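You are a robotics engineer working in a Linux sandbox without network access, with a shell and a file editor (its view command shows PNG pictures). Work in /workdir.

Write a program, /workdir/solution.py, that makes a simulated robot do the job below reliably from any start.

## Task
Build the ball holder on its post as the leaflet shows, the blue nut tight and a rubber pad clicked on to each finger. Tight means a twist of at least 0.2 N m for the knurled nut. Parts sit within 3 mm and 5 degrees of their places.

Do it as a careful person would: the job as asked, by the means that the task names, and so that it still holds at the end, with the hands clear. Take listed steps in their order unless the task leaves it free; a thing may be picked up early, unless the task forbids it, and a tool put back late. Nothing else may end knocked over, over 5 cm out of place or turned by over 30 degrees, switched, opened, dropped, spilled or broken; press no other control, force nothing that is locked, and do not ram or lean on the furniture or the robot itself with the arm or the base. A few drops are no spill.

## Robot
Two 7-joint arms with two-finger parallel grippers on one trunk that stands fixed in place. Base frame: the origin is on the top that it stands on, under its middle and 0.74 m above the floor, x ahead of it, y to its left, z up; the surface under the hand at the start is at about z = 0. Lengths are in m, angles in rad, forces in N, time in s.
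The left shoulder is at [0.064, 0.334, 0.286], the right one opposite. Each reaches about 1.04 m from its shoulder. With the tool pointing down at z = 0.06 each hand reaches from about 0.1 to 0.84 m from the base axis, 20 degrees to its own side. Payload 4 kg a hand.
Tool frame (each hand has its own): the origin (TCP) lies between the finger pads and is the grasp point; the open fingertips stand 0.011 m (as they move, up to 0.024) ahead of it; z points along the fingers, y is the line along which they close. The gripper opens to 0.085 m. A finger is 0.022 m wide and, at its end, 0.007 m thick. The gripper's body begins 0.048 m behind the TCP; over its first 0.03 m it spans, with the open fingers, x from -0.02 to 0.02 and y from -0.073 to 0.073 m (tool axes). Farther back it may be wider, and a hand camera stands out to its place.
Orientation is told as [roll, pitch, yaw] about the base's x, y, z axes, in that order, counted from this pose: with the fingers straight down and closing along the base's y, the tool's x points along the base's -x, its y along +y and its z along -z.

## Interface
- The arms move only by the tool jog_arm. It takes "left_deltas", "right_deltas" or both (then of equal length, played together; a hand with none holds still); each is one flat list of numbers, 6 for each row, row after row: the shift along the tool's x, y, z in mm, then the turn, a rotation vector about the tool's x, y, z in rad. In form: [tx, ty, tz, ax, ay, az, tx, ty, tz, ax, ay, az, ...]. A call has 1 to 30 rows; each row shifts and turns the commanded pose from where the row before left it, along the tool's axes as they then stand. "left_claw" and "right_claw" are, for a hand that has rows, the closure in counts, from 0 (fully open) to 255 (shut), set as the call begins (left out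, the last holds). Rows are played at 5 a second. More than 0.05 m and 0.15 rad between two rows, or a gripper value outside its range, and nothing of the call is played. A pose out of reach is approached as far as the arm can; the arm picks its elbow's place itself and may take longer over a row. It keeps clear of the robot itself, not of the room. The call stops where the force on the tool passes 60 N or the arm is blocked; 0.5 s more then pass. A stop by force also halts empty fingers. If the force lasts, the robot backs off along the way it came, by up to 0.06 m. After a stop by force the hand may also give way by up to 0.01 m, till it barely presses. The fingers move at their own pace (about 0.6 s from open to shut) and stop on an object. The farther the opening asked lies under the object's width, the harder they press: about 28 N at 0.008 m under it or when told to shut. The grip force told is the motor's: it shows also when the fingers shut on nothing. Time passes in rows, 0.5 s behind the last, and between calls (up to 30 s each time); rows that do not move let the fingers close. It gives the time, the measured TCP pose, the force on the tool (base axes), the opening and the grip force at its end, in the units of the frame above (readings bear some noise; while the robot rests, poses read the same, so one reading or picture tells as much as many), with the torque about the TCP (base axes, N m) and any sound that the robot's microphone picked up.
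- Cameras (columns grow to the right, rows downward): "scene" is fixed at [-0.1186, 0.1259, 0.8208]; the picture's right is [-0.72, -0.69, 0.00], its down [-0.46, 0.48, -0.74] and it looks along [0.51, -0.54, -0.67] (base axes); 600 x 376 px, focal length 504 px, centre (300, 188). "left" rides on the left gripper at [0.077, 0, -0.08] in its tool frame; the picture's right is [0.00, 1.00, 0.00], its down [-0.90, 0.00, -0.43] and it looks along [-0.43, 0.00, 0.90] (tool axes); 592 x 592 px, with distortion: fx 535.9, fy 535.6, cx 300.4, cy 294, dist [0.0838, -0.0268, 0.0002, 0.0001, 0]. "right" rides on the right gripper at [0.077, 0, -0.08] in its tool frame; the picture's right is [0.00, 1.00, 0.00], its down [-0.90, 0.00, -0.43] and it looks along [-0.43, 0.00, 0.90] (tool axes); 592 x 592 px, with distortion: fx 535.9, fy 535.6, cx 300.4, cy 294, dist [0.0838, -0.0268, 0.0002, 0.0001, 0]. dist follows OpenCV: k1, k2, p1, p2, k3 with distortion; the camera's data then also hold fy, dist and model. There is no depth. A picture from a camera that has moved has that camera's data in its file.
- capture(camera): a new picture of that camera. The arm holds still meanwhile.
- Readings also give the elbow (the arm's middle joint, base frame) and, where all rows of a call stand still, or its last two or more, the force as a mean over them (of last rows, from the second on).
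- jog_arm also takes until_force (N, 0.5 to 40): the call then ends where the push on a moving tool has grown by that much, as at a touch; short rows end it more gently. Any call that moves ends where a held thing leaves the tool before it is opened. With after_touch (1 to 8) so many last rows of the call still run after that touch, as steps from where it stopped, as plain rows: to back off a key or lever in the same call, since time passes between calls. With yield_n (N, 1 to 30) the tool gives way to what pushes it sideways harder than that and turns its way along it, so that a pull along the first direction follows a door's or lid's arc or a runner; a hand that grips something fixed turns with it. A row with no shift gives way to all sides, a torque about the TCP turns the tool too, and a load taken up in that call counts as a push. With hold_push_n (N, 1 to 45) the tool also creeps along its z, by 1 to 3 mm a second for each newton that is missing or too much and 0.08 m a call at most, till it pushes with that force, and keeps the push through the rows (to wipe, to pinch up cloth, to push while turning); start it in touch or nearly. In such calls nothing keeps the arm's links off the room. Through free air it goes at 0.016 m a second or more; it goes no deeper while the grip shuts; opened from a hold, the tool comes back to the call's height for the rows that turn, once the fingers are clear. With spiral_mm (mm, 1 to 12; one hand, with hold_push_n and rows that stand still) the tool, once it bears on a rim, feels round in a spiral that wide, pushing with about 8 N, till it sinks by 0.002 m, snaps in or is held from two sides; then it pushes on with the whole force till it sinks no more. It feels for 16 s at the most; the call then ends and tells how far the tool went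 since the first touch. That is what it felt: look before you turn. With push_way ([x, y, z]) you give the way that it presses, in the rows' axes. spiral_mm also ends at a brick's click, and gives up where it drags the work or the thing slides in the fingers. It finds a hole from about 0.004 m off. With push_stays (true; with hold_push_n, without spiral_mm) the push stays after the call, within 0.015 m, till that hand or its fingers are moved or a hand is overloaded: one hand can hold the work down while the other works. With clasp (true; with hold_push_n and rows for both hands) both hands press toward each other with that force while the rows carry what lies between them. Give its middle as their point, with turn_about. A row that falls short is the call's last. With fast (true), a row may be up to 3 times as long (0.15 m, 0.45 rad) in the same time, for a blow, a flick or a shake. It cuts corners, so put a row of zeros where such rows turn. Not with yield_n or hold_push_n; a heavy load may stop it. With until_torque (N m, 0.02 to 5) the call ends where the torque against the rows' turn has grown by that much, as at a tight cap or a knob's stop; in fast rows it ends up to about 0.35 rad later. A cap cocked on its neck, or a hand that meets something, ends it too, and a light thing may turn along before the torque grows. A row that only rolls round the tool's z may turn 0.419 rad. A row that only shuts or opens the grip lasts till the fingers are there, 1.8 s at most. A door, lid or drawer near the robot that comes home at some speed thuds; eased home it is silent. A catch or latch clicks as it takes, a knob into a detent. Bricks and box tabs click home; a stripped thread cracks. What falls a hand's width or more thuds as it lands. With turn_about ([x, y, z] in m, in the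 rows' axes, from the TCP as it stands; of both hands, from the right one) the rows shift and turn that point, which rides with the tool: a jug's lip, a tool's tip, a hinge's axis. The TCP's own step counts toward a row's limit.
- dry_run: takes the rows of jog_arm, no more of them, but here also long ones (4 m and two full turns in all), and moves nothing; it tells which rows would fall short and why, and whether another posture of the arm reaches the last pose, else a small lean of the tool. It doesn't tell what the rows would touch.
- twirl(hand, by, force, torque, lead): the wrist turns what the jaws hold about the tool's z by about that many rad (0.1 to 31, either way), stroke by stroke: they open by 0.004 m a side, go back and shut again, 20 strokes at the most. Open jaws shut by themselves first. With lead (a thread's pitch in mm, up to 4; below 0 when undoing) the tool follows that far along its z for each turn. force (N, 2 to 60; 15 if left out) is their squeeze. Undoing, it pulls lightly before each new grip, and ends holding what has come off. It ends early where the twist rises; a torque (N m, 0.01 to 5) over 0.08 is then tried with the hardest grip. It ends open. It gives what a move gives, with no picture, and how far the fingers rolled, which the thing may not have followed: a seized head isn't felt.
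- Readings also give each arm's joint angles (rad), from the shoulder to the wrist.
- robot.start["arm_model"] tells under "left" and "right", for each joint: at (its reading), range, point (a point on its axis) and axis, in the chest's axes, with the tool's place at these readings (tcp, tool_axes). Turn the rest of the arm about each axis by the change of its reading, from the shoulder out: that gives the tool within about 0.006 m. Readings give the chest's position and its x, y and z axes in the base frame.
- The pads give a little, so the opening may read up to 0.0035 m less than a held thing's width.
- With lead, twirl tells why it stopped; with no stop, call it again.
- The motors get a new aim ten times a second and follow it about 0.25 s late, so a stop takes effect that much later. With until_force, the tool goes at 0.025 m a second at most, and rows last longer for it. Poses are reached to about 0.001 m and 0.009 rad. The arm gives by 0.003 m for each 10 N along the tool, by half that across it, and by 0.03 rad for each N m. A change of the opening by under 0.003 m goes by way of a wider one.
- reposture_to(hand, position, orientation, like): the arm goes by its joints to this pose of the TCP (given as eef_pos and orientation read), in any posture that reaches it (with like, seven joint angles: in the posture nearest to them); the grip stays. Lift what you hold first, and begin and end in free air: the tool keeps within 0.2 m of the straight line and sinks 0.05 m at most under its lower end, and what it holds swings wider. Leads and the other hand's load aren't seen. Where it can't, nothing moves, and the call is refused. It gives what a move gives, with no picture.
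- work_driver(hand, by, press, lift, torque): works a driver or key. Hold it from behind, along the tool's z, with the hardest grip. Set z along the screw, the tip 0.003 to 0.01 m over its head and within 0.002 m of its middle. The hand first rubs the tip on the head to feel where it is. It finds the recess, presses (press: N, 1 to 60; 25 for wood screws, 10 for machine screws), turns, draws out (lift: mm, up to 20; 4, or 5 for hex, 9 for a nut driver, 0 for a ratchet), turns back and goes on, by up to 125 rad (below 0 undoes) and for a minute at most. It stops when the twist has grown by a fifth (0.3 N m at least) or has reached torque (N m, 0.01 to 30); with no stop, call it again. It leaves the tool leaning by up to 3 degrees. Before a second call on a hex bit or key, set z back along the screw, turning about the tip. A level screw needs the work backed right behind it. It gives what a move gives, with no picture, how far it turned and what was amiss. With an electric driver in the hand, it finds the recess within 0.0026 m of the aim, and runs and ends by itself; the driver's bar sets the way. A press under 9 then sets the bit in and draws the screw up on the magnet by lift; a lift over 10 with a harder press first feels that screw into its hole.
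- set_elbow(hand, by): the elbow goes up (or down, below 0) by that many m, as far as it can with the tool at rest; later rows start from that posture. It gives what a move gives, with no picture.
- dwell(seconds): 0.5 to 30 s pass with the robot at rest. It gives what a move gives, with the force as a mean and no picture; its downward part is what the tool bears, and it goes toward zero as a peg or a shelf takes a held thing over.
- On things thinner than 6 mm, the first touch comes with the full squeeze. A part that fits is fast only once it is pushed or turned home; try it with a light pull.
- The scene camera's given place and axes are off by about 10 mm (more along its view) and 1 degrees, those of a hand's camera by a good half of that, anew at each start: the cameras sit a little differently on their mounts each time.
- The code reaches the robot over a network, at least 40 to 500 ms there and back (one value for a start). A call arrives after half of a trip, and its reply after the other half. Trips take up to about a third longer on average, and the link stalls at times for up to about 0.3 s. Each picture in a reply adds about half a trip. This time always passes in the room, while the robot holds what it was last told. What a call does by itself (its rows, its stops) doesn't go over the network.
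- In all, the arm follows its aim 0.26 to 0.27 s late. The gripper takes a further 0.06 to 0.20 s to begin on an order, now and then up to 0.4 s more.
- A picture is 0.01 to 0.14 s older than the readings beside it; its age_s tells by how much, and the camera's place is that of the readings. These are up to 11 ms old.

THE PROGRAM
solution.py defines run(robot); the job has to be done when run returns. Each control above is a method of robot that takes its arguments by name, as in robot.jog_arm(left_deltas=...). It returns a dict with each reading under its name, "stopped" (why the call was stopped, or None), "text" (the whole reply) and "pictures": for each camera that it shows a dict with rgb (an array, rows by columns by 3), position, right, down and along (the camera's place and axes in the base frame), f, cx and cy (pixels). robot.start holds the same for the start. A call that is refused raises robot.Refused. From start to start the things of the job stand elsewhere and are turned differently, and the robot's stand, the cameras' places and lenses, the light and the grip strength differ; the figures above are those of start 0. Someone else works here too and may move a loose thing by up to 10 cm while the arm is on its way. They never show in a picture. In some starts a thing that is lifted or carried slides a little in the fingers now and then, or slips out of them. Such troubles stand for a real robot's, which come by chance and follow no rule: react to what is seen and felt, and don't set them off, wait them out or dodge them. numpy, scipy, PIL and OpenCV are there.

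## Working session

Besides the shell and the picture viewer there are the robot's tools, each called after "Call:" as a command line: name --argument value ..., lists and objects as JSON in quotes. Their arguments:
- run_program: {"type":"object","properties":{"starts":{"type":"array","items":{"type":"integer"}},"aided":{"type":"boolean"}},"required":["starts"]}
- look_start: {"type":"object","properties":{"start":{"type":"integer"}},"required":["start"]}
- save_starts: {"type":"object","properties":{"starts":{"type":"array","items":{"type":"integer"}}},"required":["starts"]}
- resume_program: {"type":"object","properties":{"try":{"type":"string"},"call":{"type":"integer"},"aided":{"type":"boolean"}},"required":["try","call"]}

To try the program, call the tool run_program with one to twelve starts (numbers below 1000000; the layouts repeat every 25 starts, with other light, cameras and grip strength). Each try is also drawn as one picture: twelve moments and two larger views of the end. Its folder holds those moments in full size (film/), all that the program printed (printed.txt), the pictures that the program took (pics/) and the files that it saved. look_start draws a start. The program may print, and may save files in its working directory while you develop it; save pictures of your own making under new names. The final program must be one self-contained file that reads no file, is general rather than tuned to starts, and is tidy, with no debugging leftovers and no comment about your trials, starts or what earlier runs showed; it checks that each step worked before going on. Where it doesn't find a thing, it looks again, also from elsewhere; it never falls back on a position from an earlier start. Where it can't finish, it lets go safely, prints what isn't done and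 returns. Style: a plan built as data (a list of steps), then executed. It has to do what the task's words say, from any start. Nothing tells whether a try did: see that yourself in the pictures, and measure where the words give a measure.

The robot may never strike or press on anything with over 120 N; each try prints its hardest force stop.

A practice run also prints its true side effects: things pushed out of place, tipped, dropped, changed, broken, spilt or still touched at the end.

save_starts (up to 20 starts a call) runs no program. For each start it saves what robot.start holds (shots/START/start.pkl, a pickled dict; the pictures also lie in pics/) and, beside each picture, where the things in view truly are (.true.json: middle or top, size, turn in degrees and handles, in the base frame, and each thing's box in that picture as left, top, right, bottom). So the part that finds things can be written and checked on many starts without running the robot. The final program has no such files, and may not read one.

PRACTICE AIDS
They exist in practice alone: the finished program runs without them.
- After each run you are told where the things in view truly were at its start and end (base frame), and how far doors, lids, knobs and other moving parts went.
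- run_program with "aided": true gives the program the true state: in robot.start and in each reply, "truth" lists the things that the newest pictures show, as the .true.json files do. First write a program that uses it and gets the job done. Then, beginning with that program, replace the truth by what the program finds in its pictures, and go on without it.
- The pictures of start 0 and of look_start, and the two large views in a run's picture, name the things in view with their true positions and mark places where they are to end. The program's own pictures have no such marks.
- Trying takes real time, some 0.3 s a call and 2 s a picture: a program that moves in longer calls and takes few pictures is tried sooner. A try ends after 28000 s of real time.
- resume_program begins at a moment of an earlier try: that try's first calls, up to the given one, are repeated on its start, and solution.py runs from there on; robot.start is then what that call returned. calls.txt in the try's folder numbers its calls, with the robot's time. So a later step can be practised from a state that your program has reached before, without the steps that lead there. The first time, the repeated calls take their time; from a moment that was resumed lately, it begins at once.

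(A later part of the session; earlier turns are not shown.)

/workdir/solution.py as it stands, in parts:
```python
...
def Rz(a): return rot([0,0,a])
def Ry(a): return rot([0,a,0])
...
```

View /workdir/view/a.png

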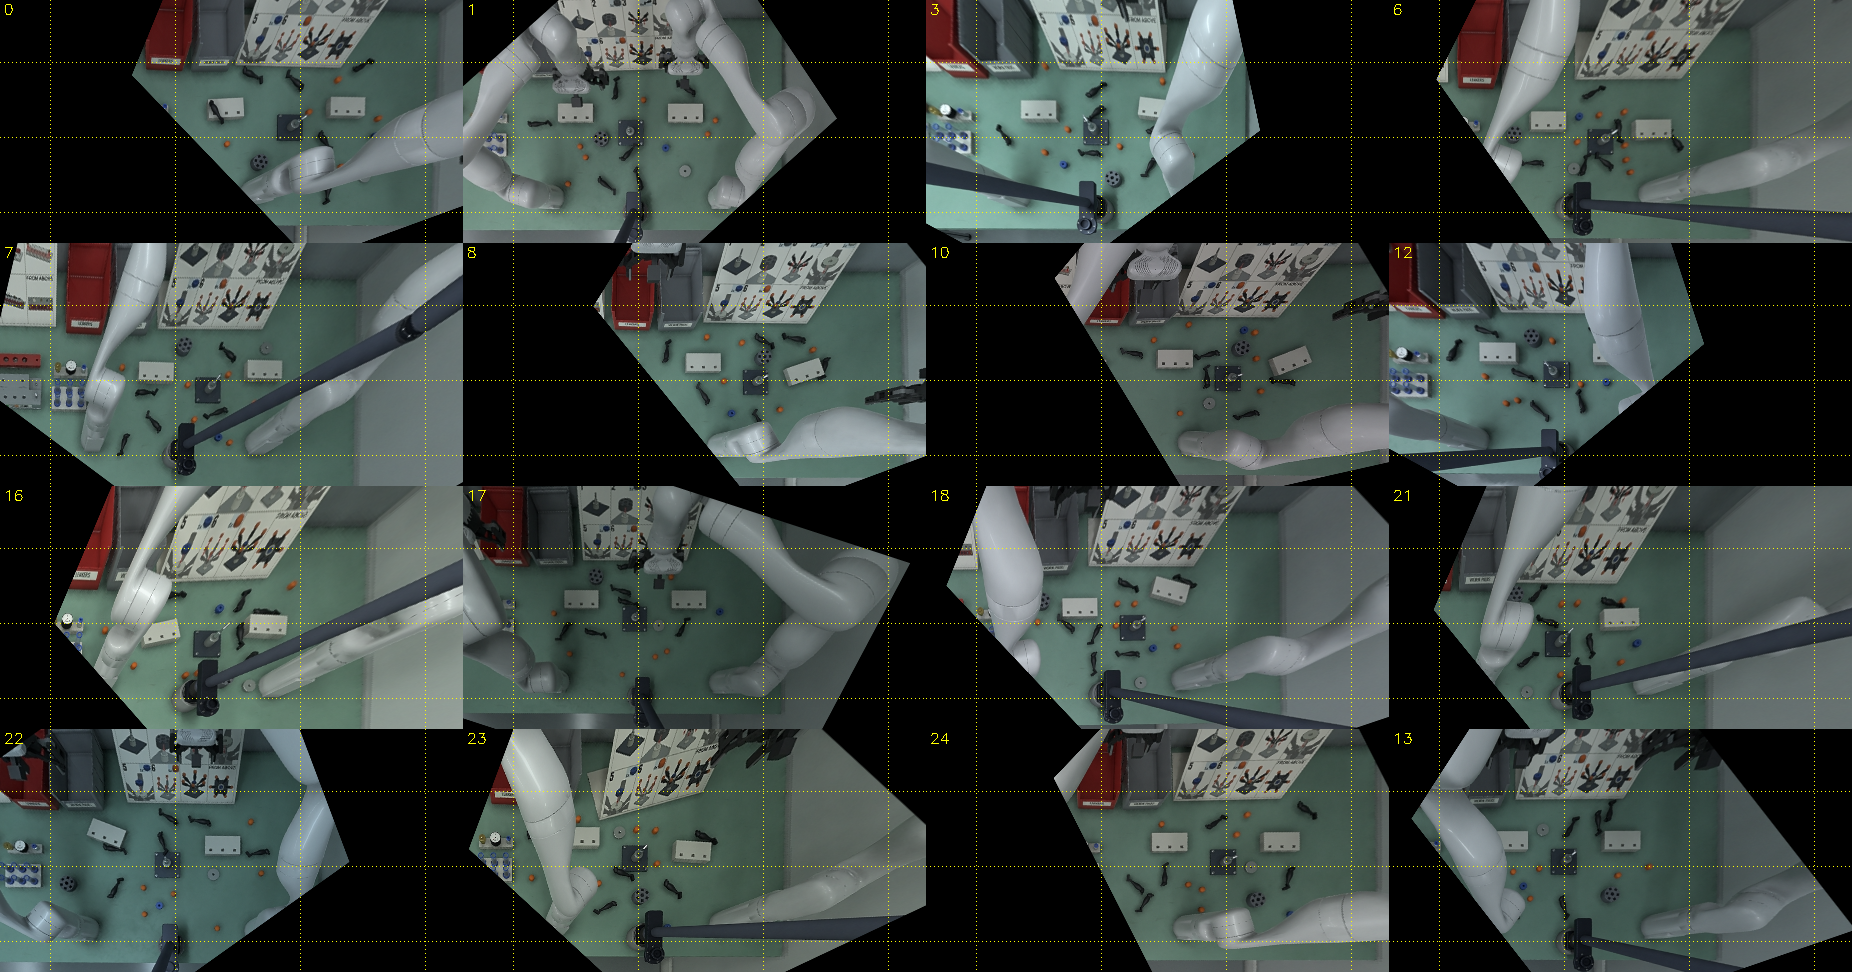

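```bash
cd /workdir
cat > col.py <<'E'
import pickle,json,glob,numpy as np,cv2
from collections import defaultdict
D=defaultdict(list)
def tone(rgb):
    L=np.log(cv2.GaussianBlur(rgb.astype(np.float32),(0,0),0.8)+4)
    return np.dstack([L[...,1]-(L[...,0]+L[...,2])/2,L[...,2]-L[...,0],L.mean(2)])
for s in range(25):
    d=pickle.load(open(f'shots/{s}/start.pkl','rb'))
    for c,p in d['pictures'].items():
        t=tone(p['rgb']); g=t[...,0]; top=np.percentile(g[t[...,2]>3.7],90); m=(abs(g-top)<0.04)&(t[...,2]>3.7); mat=np.median(t[m],0)
        D[c=='scene','mat'].append(mat); D[c=='scene','matfrac'].append([m.mean()]*3)
        for th in json.load(open(f'shots/{s}/pics/000_{c}.true.json'))['things']:
            if 'box' not in th: continue
            x0,y0,x1,y1=th['box']; H,W=g.shape
            if x0<5 or y0<5 or x1>W-5 or y1>H-5 or (c!='scene' and y1>355): continue
            r=t[y0:y1,x0:x1].reshape(-1,3)-mat; big=t[max(0,y0-20):y1+20,max(0,x0-20):x1+20].reshape(-1,3)-mat
            loc=big[abs(big[:,0])<0.04]
            r=r[np.hypot(r[:,0],r[:,1]/2)>0.08]
            if len(r)>20 and len(loc)>20: D[c=='scene',th['name']].append(np.median(r,0)-[0,0,np.median(loc[:,2])])
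for k in sorted(D):
    a=np.array(D[k]); print(k,len(a),' | '.join(str(np.percentile(a[:,i],[0,10,50,90,100]).round(2)) for i in range(3)))
E
python3 col.py
```

```text
(False, 'air coupling') 3 [-0.19 -0.19 -0.19 -0.19 -0.19] | [0.12 0.12 0.12 0.13 0.13] | [0.19 0.21 0.32 0.36 0.37]
(False, 'clamp disc') 7 [-0.13 -0.13 -0.12 -0.12 -0.12] | [-0.1  -0.1  -0.09 -0.08 -0.08] | [0.13 0.17 0.23 0.36 0.38]
(False, 'finger stand') 9 [-0.14 -0.14 -0.14 -0.13 -0.13] | [-0.17 -0.17 -0.16 -0.16 -0.15] | [0.53 0.53 0.59 0.6  0.62]
(False, 'holder finger') 38 [-0.15 -0.15 -0.14 -0.13 -0.13] | [-0.14 -0.04 -0.03 -0.01  0.03] | [-1.23 -1.18 -1.07 -0.92 -0.17]
(False, 'holder hub') 6 [-0.16 -0.16 -0.15 -0.15 -0.15] | [-0.02 -0.02 -0.02 -0.01 -0.01] | [-0.14 -0.13 -0.09 -0.04  0.  ]
(False, 'knurled nut') 8 [-0.27 -0.27 -0.26 -0.25 -0.25] | [0.65 0.69 0.74 0.78 0.78] | [-0.39 -0.33 -0.22 -0.09  0.01]
(False, 'mat') 50 [0.15 0.16 0.18 0.2  0.22] | [0.03 0.09 0.17 0.26 0.31] | [4.32 4.39 4.51 4.63 4.81]
(False, 'matfrac') 50 [0.17 0.3  0.43 0.74 0.87] | [0.17 0.3  0.43 0.74 0.87] | [0.17 0.3  0.43 0.74 0.87]
(False, 'rubber pad') 39 [-0.11 -0.11 -0.1  -0.09 -0.08] | [-1.55 -1.53 -1.49 -1.46 -1.44] | [-0.37 -0.33 -0.27 -0.23 -0.17]
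(True, 'air coupling') 4 [-0.17 -0.17 -0.15 -0.13 -0.13] | [-0.06 -0.05  0.01  0.03  0.04] | [-0.15 -0.14 -0.08 -0.    0.01]
(True, 'clamp disc') 22 [-0.13 -0.12 -0.12 -0.12 -0.11] | [-0.1  -0.1  -0.09 -0.08 -0.08] | [-0.01  0.05  0.09  0.18  0.19]
(True, 'finger stand') 16 [-0.14 -0.14 -0.13 -0.13 -0.13] | [-0.17 -0.16 -0.16 -0.15 -0.1 ] | [0.33 0.4  0.48 0.5  0.53]
(True, 'holder finger') 141 [-0.17 -0.14 -0.12 -0.11 -0.07] | [-0.17 -0.07 -0.02  0.02  0.09] | [-1.4  -1.21 -1.   -0.4   0.51]
(True, 'holder hub') 25 [-0.19 -0.16 -0.15 -0.15 -0.14] | [-0.03 -0.02 -0.01 -0.    0.1 ] | [-0.49 -0.38 -0.28 -0.2   0.04]
(True, 'knurled nut') 23 [-0.23 -0.22 -0.2  -0.16 -0.15] | [0.3  0.54 0.66 0.71 0.73] | [-0.49 -0.46 -0.37 -0.32 -0.14]
(True, 'leaflet') 6 [-0.14 -0.14 -0.14 -0.13 -0.13] | [-0.16 -0.16 -0.15 -0.11 -0.1 ] | [0.19 0.19 0.28 0.3  0.31]
(True, 'mat') 25 [0.14 0.16 0.18 0.2  0.2 ] | [0.08 0.12 0.18 0.24 0.31] | [4.26 4.36 4.54 4.67 4.82]
(True, 'matfrac') 25 [0.2  0.25 0.32 0.37 0.4 ] | [0.2  0.25 0.32 0.37 0.4 ] | [0.2  0.25 0.32 0.37 0.4 ]
(True, 'parts bin') 7 [-0.45 -0.29 -0.16 -0.15 -0.14] | [-0.83 -0.5  -0.1  -0.06 -0.06] | [-1.02 -0.9  -0.14  0.15  0.45]
(True, 'rubber pad') 136 [-0.17 -0.15 -0.14 -0.12 -0.09] | [-1.4  -1.21 -1.02 -0.9  -0.68] | [-0.51 -0.3  -0.22 -0.15 -0.11]
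```

```bash
mkdir -p /workdir/src; cd /workdir/src; cat > a_geometry.py <<'E'
"""Builds the ball holder on its post, as its leaflet shows.

The hand cameras are calibrated on the post's plate and every part is found by
fitting its outline to the pictures. A holder finger lies on its side, so it is
first stood up in a finger stand and then taken again by its heel. PLAN, at the
end of the file, lists the steps; each one checks its own result.

Lengths are in mm, angles in rad, and poses are 4 x 4 matrices.
"""
import heapq
from collections import namedtuple

import cv2
import numpy as np
from scipy.ndimage import gaussian_filter1d
from scipy.spatial.transform import Rotation

PI = np.pi
DEG = PI / 180


class Setback(Exception):
    """Something did not go as planned; the step may be tried again."""


# ---------------------------------------------------------------- geometry

def shift(x, y, z):
    x, y, z = np.broadcast_arrays(x, y, z)
    pose = np.tile(np.eye(4), x.shape + (1, 1))
    pose[..., 0, 3], pose[..., 1, 3], pose[..., 2, 3] = x, y, z
    return pose


def turn(axis, angle):
    i, j = (axis + 1) % 3, (axis + 2) % 3
    pose = np.tile(np.eye(4), np.shape(angle) + (1, 1))
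    pose[..., i, i] = pose[..., j, j] = np.cos(angle)
    pose[..., j, i], pose[..., i, j] = np.sin(angle), -np.sin(angle)
    return pose


def rx(angle):
    return turn(0, angle)


def ry(angle):
    return turn(1, angle)


def rz(angle):
    return turn(2, angle)


def nudge(step):
    """The pose for a shift and a rotation vector."""
    pose = shift(*step[:3])
    pose[:3, :3] = Rotation.from_rotvec(step[3:6]).as_matrix()
    return pose


def step_of(pose):
    return np.r_[pose[:3, 3], Rotation.from_matrix(pose[:3, :3]).as_rotvec()]


def inv(pose):
    return np.linalg.inv(pose)


def carry(pose, points):
    """Points given in a frame, in the frame that its pose is given in."""
    return np.asarray(points, float) @ pose[..., :3, :3].swapaxes(-1, -2) + pose[..., None, :3, 3]


def at(pose):
    return pose[..., :3, 3]


def norm(vectors):
    return np.linalg.norm(vectors, axis=-1)


def apart(a, b):
    return norm(at(a) - at(b))


def yaw_of(pose):
    return np.arctan2(pose[1, 0], pose[0, 0])


def tilt_of(pose):
    return np.arccos(np.clip(pose[2, 2], -1, 1))


def raised(pose, height):
    return shift(0, 0, height) @ pose


def backed(pose, length):
    return pose @ shift(0, 0, -length)


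def grid(*axes):
    return [a.ravel() for a in np.meshgrid(*axes, indexing="ij")]


def angles(count):
    return np.arange(count) * 2 * PI / count


def ring(radius, z, count=36, phase=0.0):
    a = phase + angles(count)
    return np.c_[radius * np.cos(a), radius * np.sin(a), np.full(count, z)]


def lathe(*profile):
    return np.vstack([ring(radius, z) for radius, z in profile])


def rect(x0, x1, y0, y1, z):
    return np.array([[x0, y0, z], [x1, y0, z], [x1, y1, z], [x0, y1, z]], float)


def block(x0, x1, y0, y1, z0, z1):
    return np.vstack([rect(x0, x1, y0, y1, z0), rect(x0, x1, y0, y1, z1)])


DOWN = ry(PI)

E
cat > b_arm.py <<'E'

# ---------------------------------------------------------------- the arms

JOINT_LOW = np.array([-3.05, -2.19, -3.05, 0.25, -3.05, -2.04, -3.05])
JOINT_HIGH = np.array([3.05, 2.19, 3.05, 2.56, 3.05, 2.04, 3.05])
ARM_TWISTS = np.array([0, -0.45, 0.45, -0.9, 0.9, -1.35, 1.35])
WRIST_TO_TCP = 309.4
FULL_OPENING = 85.0
CAMERA_ON_TOOL = shift(77, 0, -80) @ ry(-25.5 * DEG) @ rz(PI / 2)
BODY_BALLS = np.array([
    [0, 0, -82, 38], [0, 0, -115, 43], [0, 0, -150, 47], [0, 0, -190, 47], [0, 0, -230, 47],
    [0, 0, -270, 47], [0, 0, -310, 52], [82, 0, -97, 30], [52, 0, -118, 26],
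    [52, 22, -165, 30], [52, -22, -165, 30]], float)


def tip_reach(opening):
    """How far the fingertips stand ahead of the TCP at an opening."""
    return np.sqrt(57.15 ** 2 - (opening / 2 - 5.1) ** 2) - 32.3


def jaw_balls(opening):
    """Balls (x, y, z, radius) that fill the gripper's two fingers."""
    y, tip = opening / 2, tip_reach(opening)
    balls = [(x, y + out, tip - 1, 1) for x in (-10, 0, 10) for out in (1, 6)]
    balls += [(x, y + 3.7, tip - back, 3.7) for x in (-7.5, 7.5) for back in (5, 12, 19, 27)]
    balls += [(x, y + out, tip - back, r) for x in (-5, 5) for out, back, r in ((10, 35, 9), (18, 49, 13))]
    balls += [(0, y / 2 + 34, -52, 17), (0, 55, -76, 17), (0, y / 2 + 4, -52, 19)]
    balls = np.array(balls, float)
    return np.vstack([balls, balls * [1, -1, 1, 1]])


def carry_balls(pose, balls):
    centres = carry(pose, balls[:, :3])
    return np.concatenate([centres, np.broadcast_to(balls[:, 3:], centres.shape[:-1] + (1,))], -1)


class Arm:
    """Kinematics of one arm; the left one is the mirror image of the right one."""

    def __init__(self, side):
        self.sign = 1 if side == "right" else -1
        self.shoulder = np.array([60, -330 * self.sign, 285.5])
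        self.upper = np.array([0, -11.8 * self.sign, 420.9])
        self.fore = np.array([0, 13.1 * self.sign, 314.3])

    def frames(self, q):
        """The frames at the elbow, the wrist and the TCP."""
        s, q = self.sign, np.moveaxis(q, -1, 0)
        elbow = shift(*self.shoulder) @ rz(s * q[0]) @ ry(q[1]) @ shift(*self.upper)
        wrist = elbow @ rz(-s * q[2]) @ ry(q[3]) @ shift(*self.fore)
        return elbow, wrist, wrist @ rz(-s * q[4]) @ ry(q[5]) @ rz(PI - s * q[6]) @ shift(0, 0, WRIST_TO_TCP)

    def tool(self, q):
        return self.frames(q)[2]

    def link_balls(self, q):
        """Balls along the upper arm (6) and the forearm (5)."""
        elbow, wrist, _ = (at(frame)[..., None, :] for frame in self.frames(q))
        upper = self.shoulder + (elbow - self.shoulder) * np.linspace(1 / 6, 1, 6)[:, None]
        fore = elbow + (wrist - elbow) * np.linspace(0.17, 0.83, 5)[:, None]
        centres = np.concatenate([upper, fore], -2)
        return np.concatenate([centres, np.full(centres.shape[:-1] + (1,), 58.0)], -1)

    def solve(self, poses, twists=ARM_TWISTS):
        """Joint angles for each pose, upper arm twist and wrist flip; NaN where there are none."""
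        s, poses = self.sign, poses[..., None, :, :]
        reach = at(backed(poses, WRIST_TO_TCP)) - self.shoulder
        (_, a, upper), (_, b, fore) = self.upper, self.fore
        along, across = upper * fore, -a * fore * np.sin(s * twists)
        need = (norm(reach) ** 2 - a * a - b * b - upper ** 2 - fore ** 2) / 2 - a * b * np.cos(twists)
        with np.errstate(invalid="ignore"):
            bend = np.arctan2(across, along) + np.arccos(need / np.hypot(along, across))
            twist = np.broadcast_to(twists, bend.shape)
            limb = at(shift(*self.upper) @ rz(-s * twist) @ ry(bend) @ shift(*self.fore))
            out = np.sqrt(limb[..., 0] ** 2 + limb[..., 2] ** 2 - reach[..., 2] ** 2)
        lean = np.arctan2(out, reach[..., 2]) - np.arctan2(limb[..., 0], limb[..., 2])
        swing = np.arctan2(reach[..., 1], reach[..., 0]) - np.arctan2(limb[..., 1], out)
        rest = (rz(swing) @ ry(lean) @ rz(-s * twist) @ ry(bend)).swapaxes(-1, -2) @ poses
        postures = []
        for flip in (1, -1):
            roll = np.arctan2(flip * rest[..., 1, 2], flip * rest[..., 0, 2])
            pitch = flip * np.arccos(np.clip(rest[..., 2, 2], -1, 1))
            spin = np.arctan2(flip * rest[..., 2, 1], -flip * rest[..., 2, 0])
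            postures.append(np.stack([s * swing, lean, twist, bend, -s * roll, pitch, s * (PI - spin)], -1))
        return (np.concatenate(postures, -2) + PI) % (2 * PI) - PI


def slack(q):
    """How far the joints are from the nearest end of their ranges."""
    return np.nan_to_num(np.minimum(q - JOINT_LOW, JOINT_HIGH - q).min(-1), nan=-1)


def effort(q0, q1):
    change = np.abs(q1 - q0)
    return change.max(-1) + 0.15 * change.sum(-1)

E
cd ..; cat > t1.py <<'E'
exec(open('src/a_geometry.py').read()+open('src/b_arm.py').read())
import pickle,time
for s in range(3):
    d=pickle.load(open(f'shots/{s}/start.pkl','rb'))
    for h in('left','right'):
        a=Arm(h); q=np.array(d[h+'_joint angles']); T=a.tool(q)
        Q=a.solve(T,np.array([q[2]])); print(h,(at(T)-np.array(d[h+'_eef_pos'])*1000).round(1),(Q[0]-q).round(4),abs(a.tool(Q[1])-T).max().round(6))
for s in range(25):
    d=pickle.load(open(f'shots/{s}/start.pkl','rb'))
    for h in('left','right'):
        T=shift(*np.array(d[h+'_eef_pos'])*1000); T[:3,:3]=Rotation.from_euler('xyz',d[h+'_orientation']).as_matrix()@DOWN[:3,:3]
        p=d['pictures'][h]; C=shift(*p['position']*1000); C[:3,:3]=np.array([p['right'],p['down'],p['along']]).T
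        e=step_of(inv(T@CAMERA_ON_TOOL)@C)
        if s%5==0: print(h,e[:3].round(1),(e[3:]/DEG).round(2),p['f'],p['cx'],p['cy'],p['dist'],p['rgb'].shape,d['pictures']['scene']['rgb'].shape)
T=shift(np.random.rand(3000)*500,0,0)@DOWN; t=time.time(); Q=Arm('right').solve(T); print(Q.shape,time.time()-t)
E
python3 t1.py
```

```text
left [0.4 0.9 0.6] [ 0.  0. -0. -0.  0. -0. -0.] 0.0
right [ 0.9 -0.  -0.4] [ 0. -0. -0.  0. -0.  0. -0.] 0.0
left [0.2 0.2 0.3] [ 0.  0. -0.  0. -0.  0.  0.] 0.0
right [-0.4  0.9 -0.3] [-0. -0.  0.  0.  0. -0. -0.] 0.0
left [-0.2  0.1 -0. ] [ 0.  0.  0. -0.  0. -0.  0.] 0.0
right [-0.1 -0.2 -0.4] [-0.  0.  0.  0.  0. -0. -0.] 0.0
left [-0.3 -0.  -0.4] [-0.01  0.01  0.08] 535.9 300.4 294.0 [ 0.0838 -0.0268  0.0002  0.0001  0.    ] (592, 592, 3) (376, 600, 3)
right [-0.1  0.6  0.1] [-0.01  0.02  0.06] 535.9 300.4 294.0 [ 0.0838 -0.0268  0.0002  0.0001  0.    ] (592, 592, 3) (376, 600, 3)
left [ 0.3 -0.1 -0.4] [-0.13 -0.06  0.04] 535.9 300.4 294.0 [ 0.0838 -0.0268  0.0002  0.0001  0.    ] (592, 592, 3) (376, 600, 3)
right [-0.5  0.3 -0.8] [-0.11  0.01 -0.02] 535.9 300.4 294.0 [ 0.0838 -0.0268  0.0002  0.0001  0.    ] (592, 592, 3) (376, 600, 3)
left [ 0.2  0.8 -0.1] [ 0.01 -0.02  0.06] 535.9 300.4 294.0 [ 0.0838 -0.0268  0.0002  0.0001  0.    ] (592, 592, 3) (376, 600, 3)
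right [ 0.8  0.1 -0.7] [0.03 0.03 0.09] 535.9 300.4 294.0 [ 0.0838 -0.0268  0.0002  0.0001  0.    ] (592, 592, 3) (376, 600, 3)
left [ 0.  -0.2 -0.8] [-0.07  0.08  0.04] 535.9 300.4 294.0 [ 0.0838 -0.0268  0.0002  0.0001  0.    ] (592, 592, 3) (376, 600, 3)
right [-0.7  0.6 -0.1] [-0.05  0.09  0.02] 535.9 300.4 294.0 [ 0.0838 -0.0268  0.0002  0.0001  0.    ] (592, 592, 3) (376, 600, 3)
left [ 0.1 -0.2 -0.7] [-0.02 -0.02 -0.02] 535.9 300.4 294.0 [ 0.0838 -0.0268  0.0002  0.0001  0.    ] (592, 592, 3) (376, 600, 3)
right [-0.4  0.4 -0.1] [-0.    0.03 -0.04] 535.9 300.4 294.0 [ 0.0838 -0.0268  0.0002  0.0001  0.    ] (592, 592, 3) (376, 600, 3)
(3000, 14, 7) 0.033888816833496094
```

```bash
cd /workdir && ls -la && cat src/a_geometry.py && cat src/b_arm.py
```

```text
total 108
drwxr-xr-x  8 agent agent 4096 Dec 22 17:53 .
drwxr-xr-x 22 root  root  4096 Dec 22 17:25 ..
-rw-r--r--  1 agent agent  623 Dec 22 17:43 P1.pkl
-rw-r--r--  1 agent agent  651 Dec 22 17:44 P2.pkl
-rw-r--r--  1 agent agent 1237 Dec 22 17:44 P3.pkl
-rw-r--r--  1 agent agent 2684 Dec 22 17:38 base0.py
-rw-r--r--  1 agent agent 1198 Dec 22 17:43 cal1.py
-rw-r--r--  1 agent agent 1981 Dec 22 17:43 cal2.py
-rw-r--r--  1 agent agent 1408 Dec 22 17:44 cal3.py
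-rw-r--r--  1 agent agent 1922 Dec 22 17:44 cal4.py
-rw-r--r--  1 agent agent 1304 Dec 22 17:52 col.py
-rw-r--r--  1 agent agent  196 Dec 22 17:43 he0.pkl
-rw-r--r--  1 agent agent 1955 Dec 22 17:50 kin_t.py
-rw-r--r--  1 agent agent  841 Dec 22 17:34 mont.py
-rw-r--r--  1 agent agent 6758 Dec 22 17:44 off.py
drwxr-xr-x  2 agent agent 4096 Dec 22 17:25 pics
drwxr-xr-x 11 agent agent 4096 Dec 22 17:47 runs
drwxr-xr-x 27 agent agent 4096 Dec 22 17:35 shots
-rw-r--r--  1 agent agent 4386 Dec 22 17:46 solution.py
drwxr-xr-x  2 agent agent 4096 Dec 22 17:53 src
drwxr-xr-x  3 agent agent 4096 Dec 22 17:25 start0
-rw-r--r--  1 agent agent 1051 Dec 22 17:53 t1.py
drwxr-xr-x  2 agent agent 4096 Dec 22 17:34 view
-rw-r--r--  1 agent agent  237 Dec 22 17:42 zoom.py
"""Builds the ball holder on its post, as its leaflet shows.

The hand cameras are calibrated on the post's plate and every part is found by
fitting its outline to the pictures. A holder finger lies on its side, so it is
first stood up in a finger stand and then taken again by its heel. PLAN, at the
end of the file, lists the steps; each one checks its own result.

Lengths are in mm, angles in rad, and poses are 4 x 4 matrices.
"""
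import heapq
from collections import namedtuple

import cv2
import numpy as np
from scipy.ndimage import gaussian_filter1d
from scipy.spatial.transform import Rotation

PI = np.pi
DEG = PI / 180


class Setback(Exception):
    """Something did not go as planned; the step may be tried again."""


# ---------------------------------------------------------------- geometry

def shift(x, y, z):
    x, y, z = np.broadcast_arrays(x, y, z)
    pose = np.tile(np.eye(4), x.shape + (1, 1))
    pose[..., 0, 3], pose[..., 1, 3], pose[..., 2, 3] = x, y, z
    return pose


def turn(axis, angle):
    i, j = (axis + 1) % 3, (axis + 2) % 3
    pose = np.tile(np.eye(4), np.shape(angle) + (1, 1))
    pose[..., i, i] = pose[..., j, j] = np.cos(angle)
    pose[..., j, i], pose[..., i, j] = np.sin(angle), -np.sin(angle)
    return pose


def rx(angle):
    return turn(0, angle)


def ry(angle):
    return turn(1, angle)


def rz(angle):
    return turn(2, angle)


def nudge(step):
    """The pose for a shift and a rotation vector."""
    pose = shift(*step[:3])
    pose[:3, :3] = Rotation.from_rotvec(step[3:6]).as_matrix()
    return pose


def step_of(pose):
    return np.r_[pose[:3, 3], Rotation.from_matrix(pose[:3, :3]).as_rotvec()]


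def inv(pose):
    return np.linalg.inv(pose)


def carry(pose, points):
    """Points given in a frame, in the frame that its pose is given in."""
    return np.asarray(points, float) @ pose[..., :3, :3].swapaxes(-1, -2) + pose[..., None, :3, 3]


def at(pose):
    return pose[..., :3, 3]


def norm(vectors):
    return np.linalg.norm(vectors, axis=-1)


def apart(a, b):
    return norm(at(a) - at(b))


def yaw_of(pose):
    return np.arctan2(pose[1, 0], pose[0, 0])


def tilt_of(pose):
    return np.arccos(np.clip(pose[2, 2], -1, 1))


def raised(pose, height):
    return shift(0, 0, height) @ pose


def backed(pose, length):
    return pose @ shift(0, 0, -length)


def grid(*axes):
    return [a.ravel() for a in np.meshgrid(*axes, indexing="ij")]


def angles(count):
    return np.arange(count) * 2 * PI / count


def ring(radius, z, count=36, phase=0.0):
    a = phase + angles(count)
    return np.c_[radius * np.cos(a), radius * np.sin(a), np.full(count, z)]


def lathe(*profile):
    return np.vstack([ring(radius, z) for radius, z in profile])


def rect(x0, x1, y0, y1, z):
    return np.array([[x0, y0, z], [x1, y0, z], [x1, y1, z], [x0, y1, z]], float)


def block(x0, x1, y0, y1, z0, z1):
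    return np.vstack([rect(x0, x1, y0, y1, z0), rect(x0, x1, y0, y1, z1)])


DOWN = ry(PI)


# ---------------------------------------------------------------- the arms

JOINT_LOW = np.array([-3.05, -2.19, -3.05, 0.25, -3.05, -2.04, -3.05])
JOINT_HIGH = np.array([3.05, 2.19, 3.05, 2.56, 3.05, 2.04, 3.05])
ARM_TWISTS = np.array([0, -0.45, 0.45, -0.9, 0.9, -1.35, 1.35])
WRIST_TO_TCP = 309.4
FULL_OPENING = 85.0
CAMERA_ON_TOOL = shift(77, 0, -80) @ ry(-25.5 * DEG) @ rz(PI / 2)
BODY_BALLS = np.array([
    [0, 0, -82, 38], [0, 0, -115, 43], [0, 0, -150, 47], [0, 0, -190, 47], [0, 0, -230, 47],
    [0, 0, -270, 47], [0, 0, -310, 52], [82, 0, -97, 30], [52, 0, -118, 26],
    [52, 22, -165, 30], [52, -22, -165, 30]], float)


def tip_reach(opening):
    """How far the fingertips stand ahead of the TCP at an opening."""
    return np.sqrt(57.15 ** 2 - (opening / 2 - 5.1) ** 2) - 32.3


def jaw_balls(opening):
    """Balls (x, y, z, radius) that fill the gripper's two fingers."""
    y, tip = opening / 2, tip_reach(opening)
    balls = [(x, y + out, tip - 1, 1) for x in (-10, 0, 10) for out in (1, 6)]
    balls += [(x, y + 3.7, tip - back, 3.7) for x in (-7.5, 7.5) for back in (5, 12, 19, 27)]
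    balls += [(x, y + out, tip - back, r) for x in (-5, 5) for out, back, r in ((10, 35, 9), (18, 49, 13))]
    balls += [(0, y / 2 + 34, -52, 17), (0, 55, -76, 17), (0, y / 2 + 4, -52, 19)]
    balls = np.array(balls, float)
    return np.vstack([balls, balls * [1, -1, 1, 1]])


def carry_balls(pose, balls):
    centres = carry(pose, balls[:, :3])
    return np.concatenate([centres, np.broadcast_to(balls[:, 3:], centres.shape[:-1] + (1,))], -1)


class Arm:
    """Kinematics of one arm; the left one is the mirror image of the right one."""

    def __init__(self, side):
        self.sign = 1 if side == "right" else -1
        self.shoulder = np.array([60, -330 * self.sign, 285.5])
        self.upper = np.array([0, -11.8 * self.sign, 420.9])
        self.fore = np.array([0, 13.1 * self.sign, 314.3])

    def frames(self, q):
        """The frames at the elbow, the wrist and the TCP."""
        s, q = self.sign, np.moveaxis(q, -1, 0)
        elbow = shift(*self.shoulder) @ rz(s * q[0]) @ ry(q[1]) @ shift(*self.upper)
        wrist = elbow @ rz(-s * q[2]) @ ry(q[3]) @ shift(*self.fore)
        return elbow, wrist, wrist @ rz(-s * q[4]) @ ry(q[5]) @ rz(PI - s * q[6]) @ shift(0, 0, WRIST_TO_TCP)

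    def tool(self, q):
        return self.frames(q)[2]

    def link_balls(self, q):
        """Balls along the upper arm (6) and the forearm (5)."""
        elbow, wrist, _ = (at(frame)[..., None, :] for frame in self.frames(q))
        upper = self.shoulder + (elbow - self.shoulder) * np.linspace(1 / 6, 1, 6)[:, None]
        fore = elbow + (wrist - elbow) * np.linspace(0.17, 0.83, 5)[:, None]
        centres = np.concatenate([upper, fore], -2)
        return np.concatenate([centres, np.full(centres.shape[:-1] + (1,), 58.0)], -1)

    def solve(self, poses, twists=ARM_TWISTS):
        """Joint angles for each pose, upper arm twist and wrist flip; NaN where there are none."""
        s, poses = self.sign, poses[..., None, :, :]
        reach = at(backed(poses, WRIST_TO_TCP)) - self.shoulder
        (_, a, upper), (_, b, fore) = self.upper, self.fore
        along, across = upper * fore, -a * fore * np.sin(s * twists)
        need = (norm(reach) ** 2 - a * a - b * b - upper ** 2 - fore ** 2) / 2 - a * b * np.cos(twists)
        with np.errstate(invalid="ignore"):
            bend = np.arctan2(across, along) + np.arccos(need / np.hypot(along, across))
            twist = np.broadcast_to(twists, bend.shape)
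            limb = at(shift(*self.upper) @ rz(-s * twist) @ ry(bend) @ shift(*self.fore))
            out = np.sqrt(limb[..., 0] ** 2 + limb[..., 2] ** 2 - reach[..., 2] ** 2)
        lean = np.arctan2(out, reach[..., 2]) - np.arctan2(limb[..., 0], limb[..., 2])
        swing = np.arctan2(reach[..., 1], reach[..., 0]) - np.arctan2(limb[..., 1], out)
        rest = (rz(swing) @ ry(lean) @ rz(-s * twist) @ ry(bend)).swapaxes(-1, -2) @ poses
        postures = []
        for flip in (1, -1):
            roll = np.arctan2(flip * rest[..., 1, 2], flip * rest[..., 0, 2])
            pitch = flip * np.arccos(np.clip(rest[..., 2, 2], -1, 1))
            spin = np.arctan2(flip * rest[..., 2, 1], -flip * rest[..., 2, 0])
            postures.append(np.stack([s * swing, lean, twist, bend, -s * roll, pitch, s * (PI - spin)], -1))
        return (np.concatenate(postures, -2) + PI) % (2 * PI) - PI


def slack(q):
    """How far the joints are from the nearest end of their ranges."""
    return np.nan_to_num(np.minimum(q - JOINT_LOW, JOINT_HIGH - q).min(-1), nan=-1)


def effort(q0, q1):
    change = np.abs(q1 - q0)
    return change.max(-1) + 0.15 * change.sum(-1)
```

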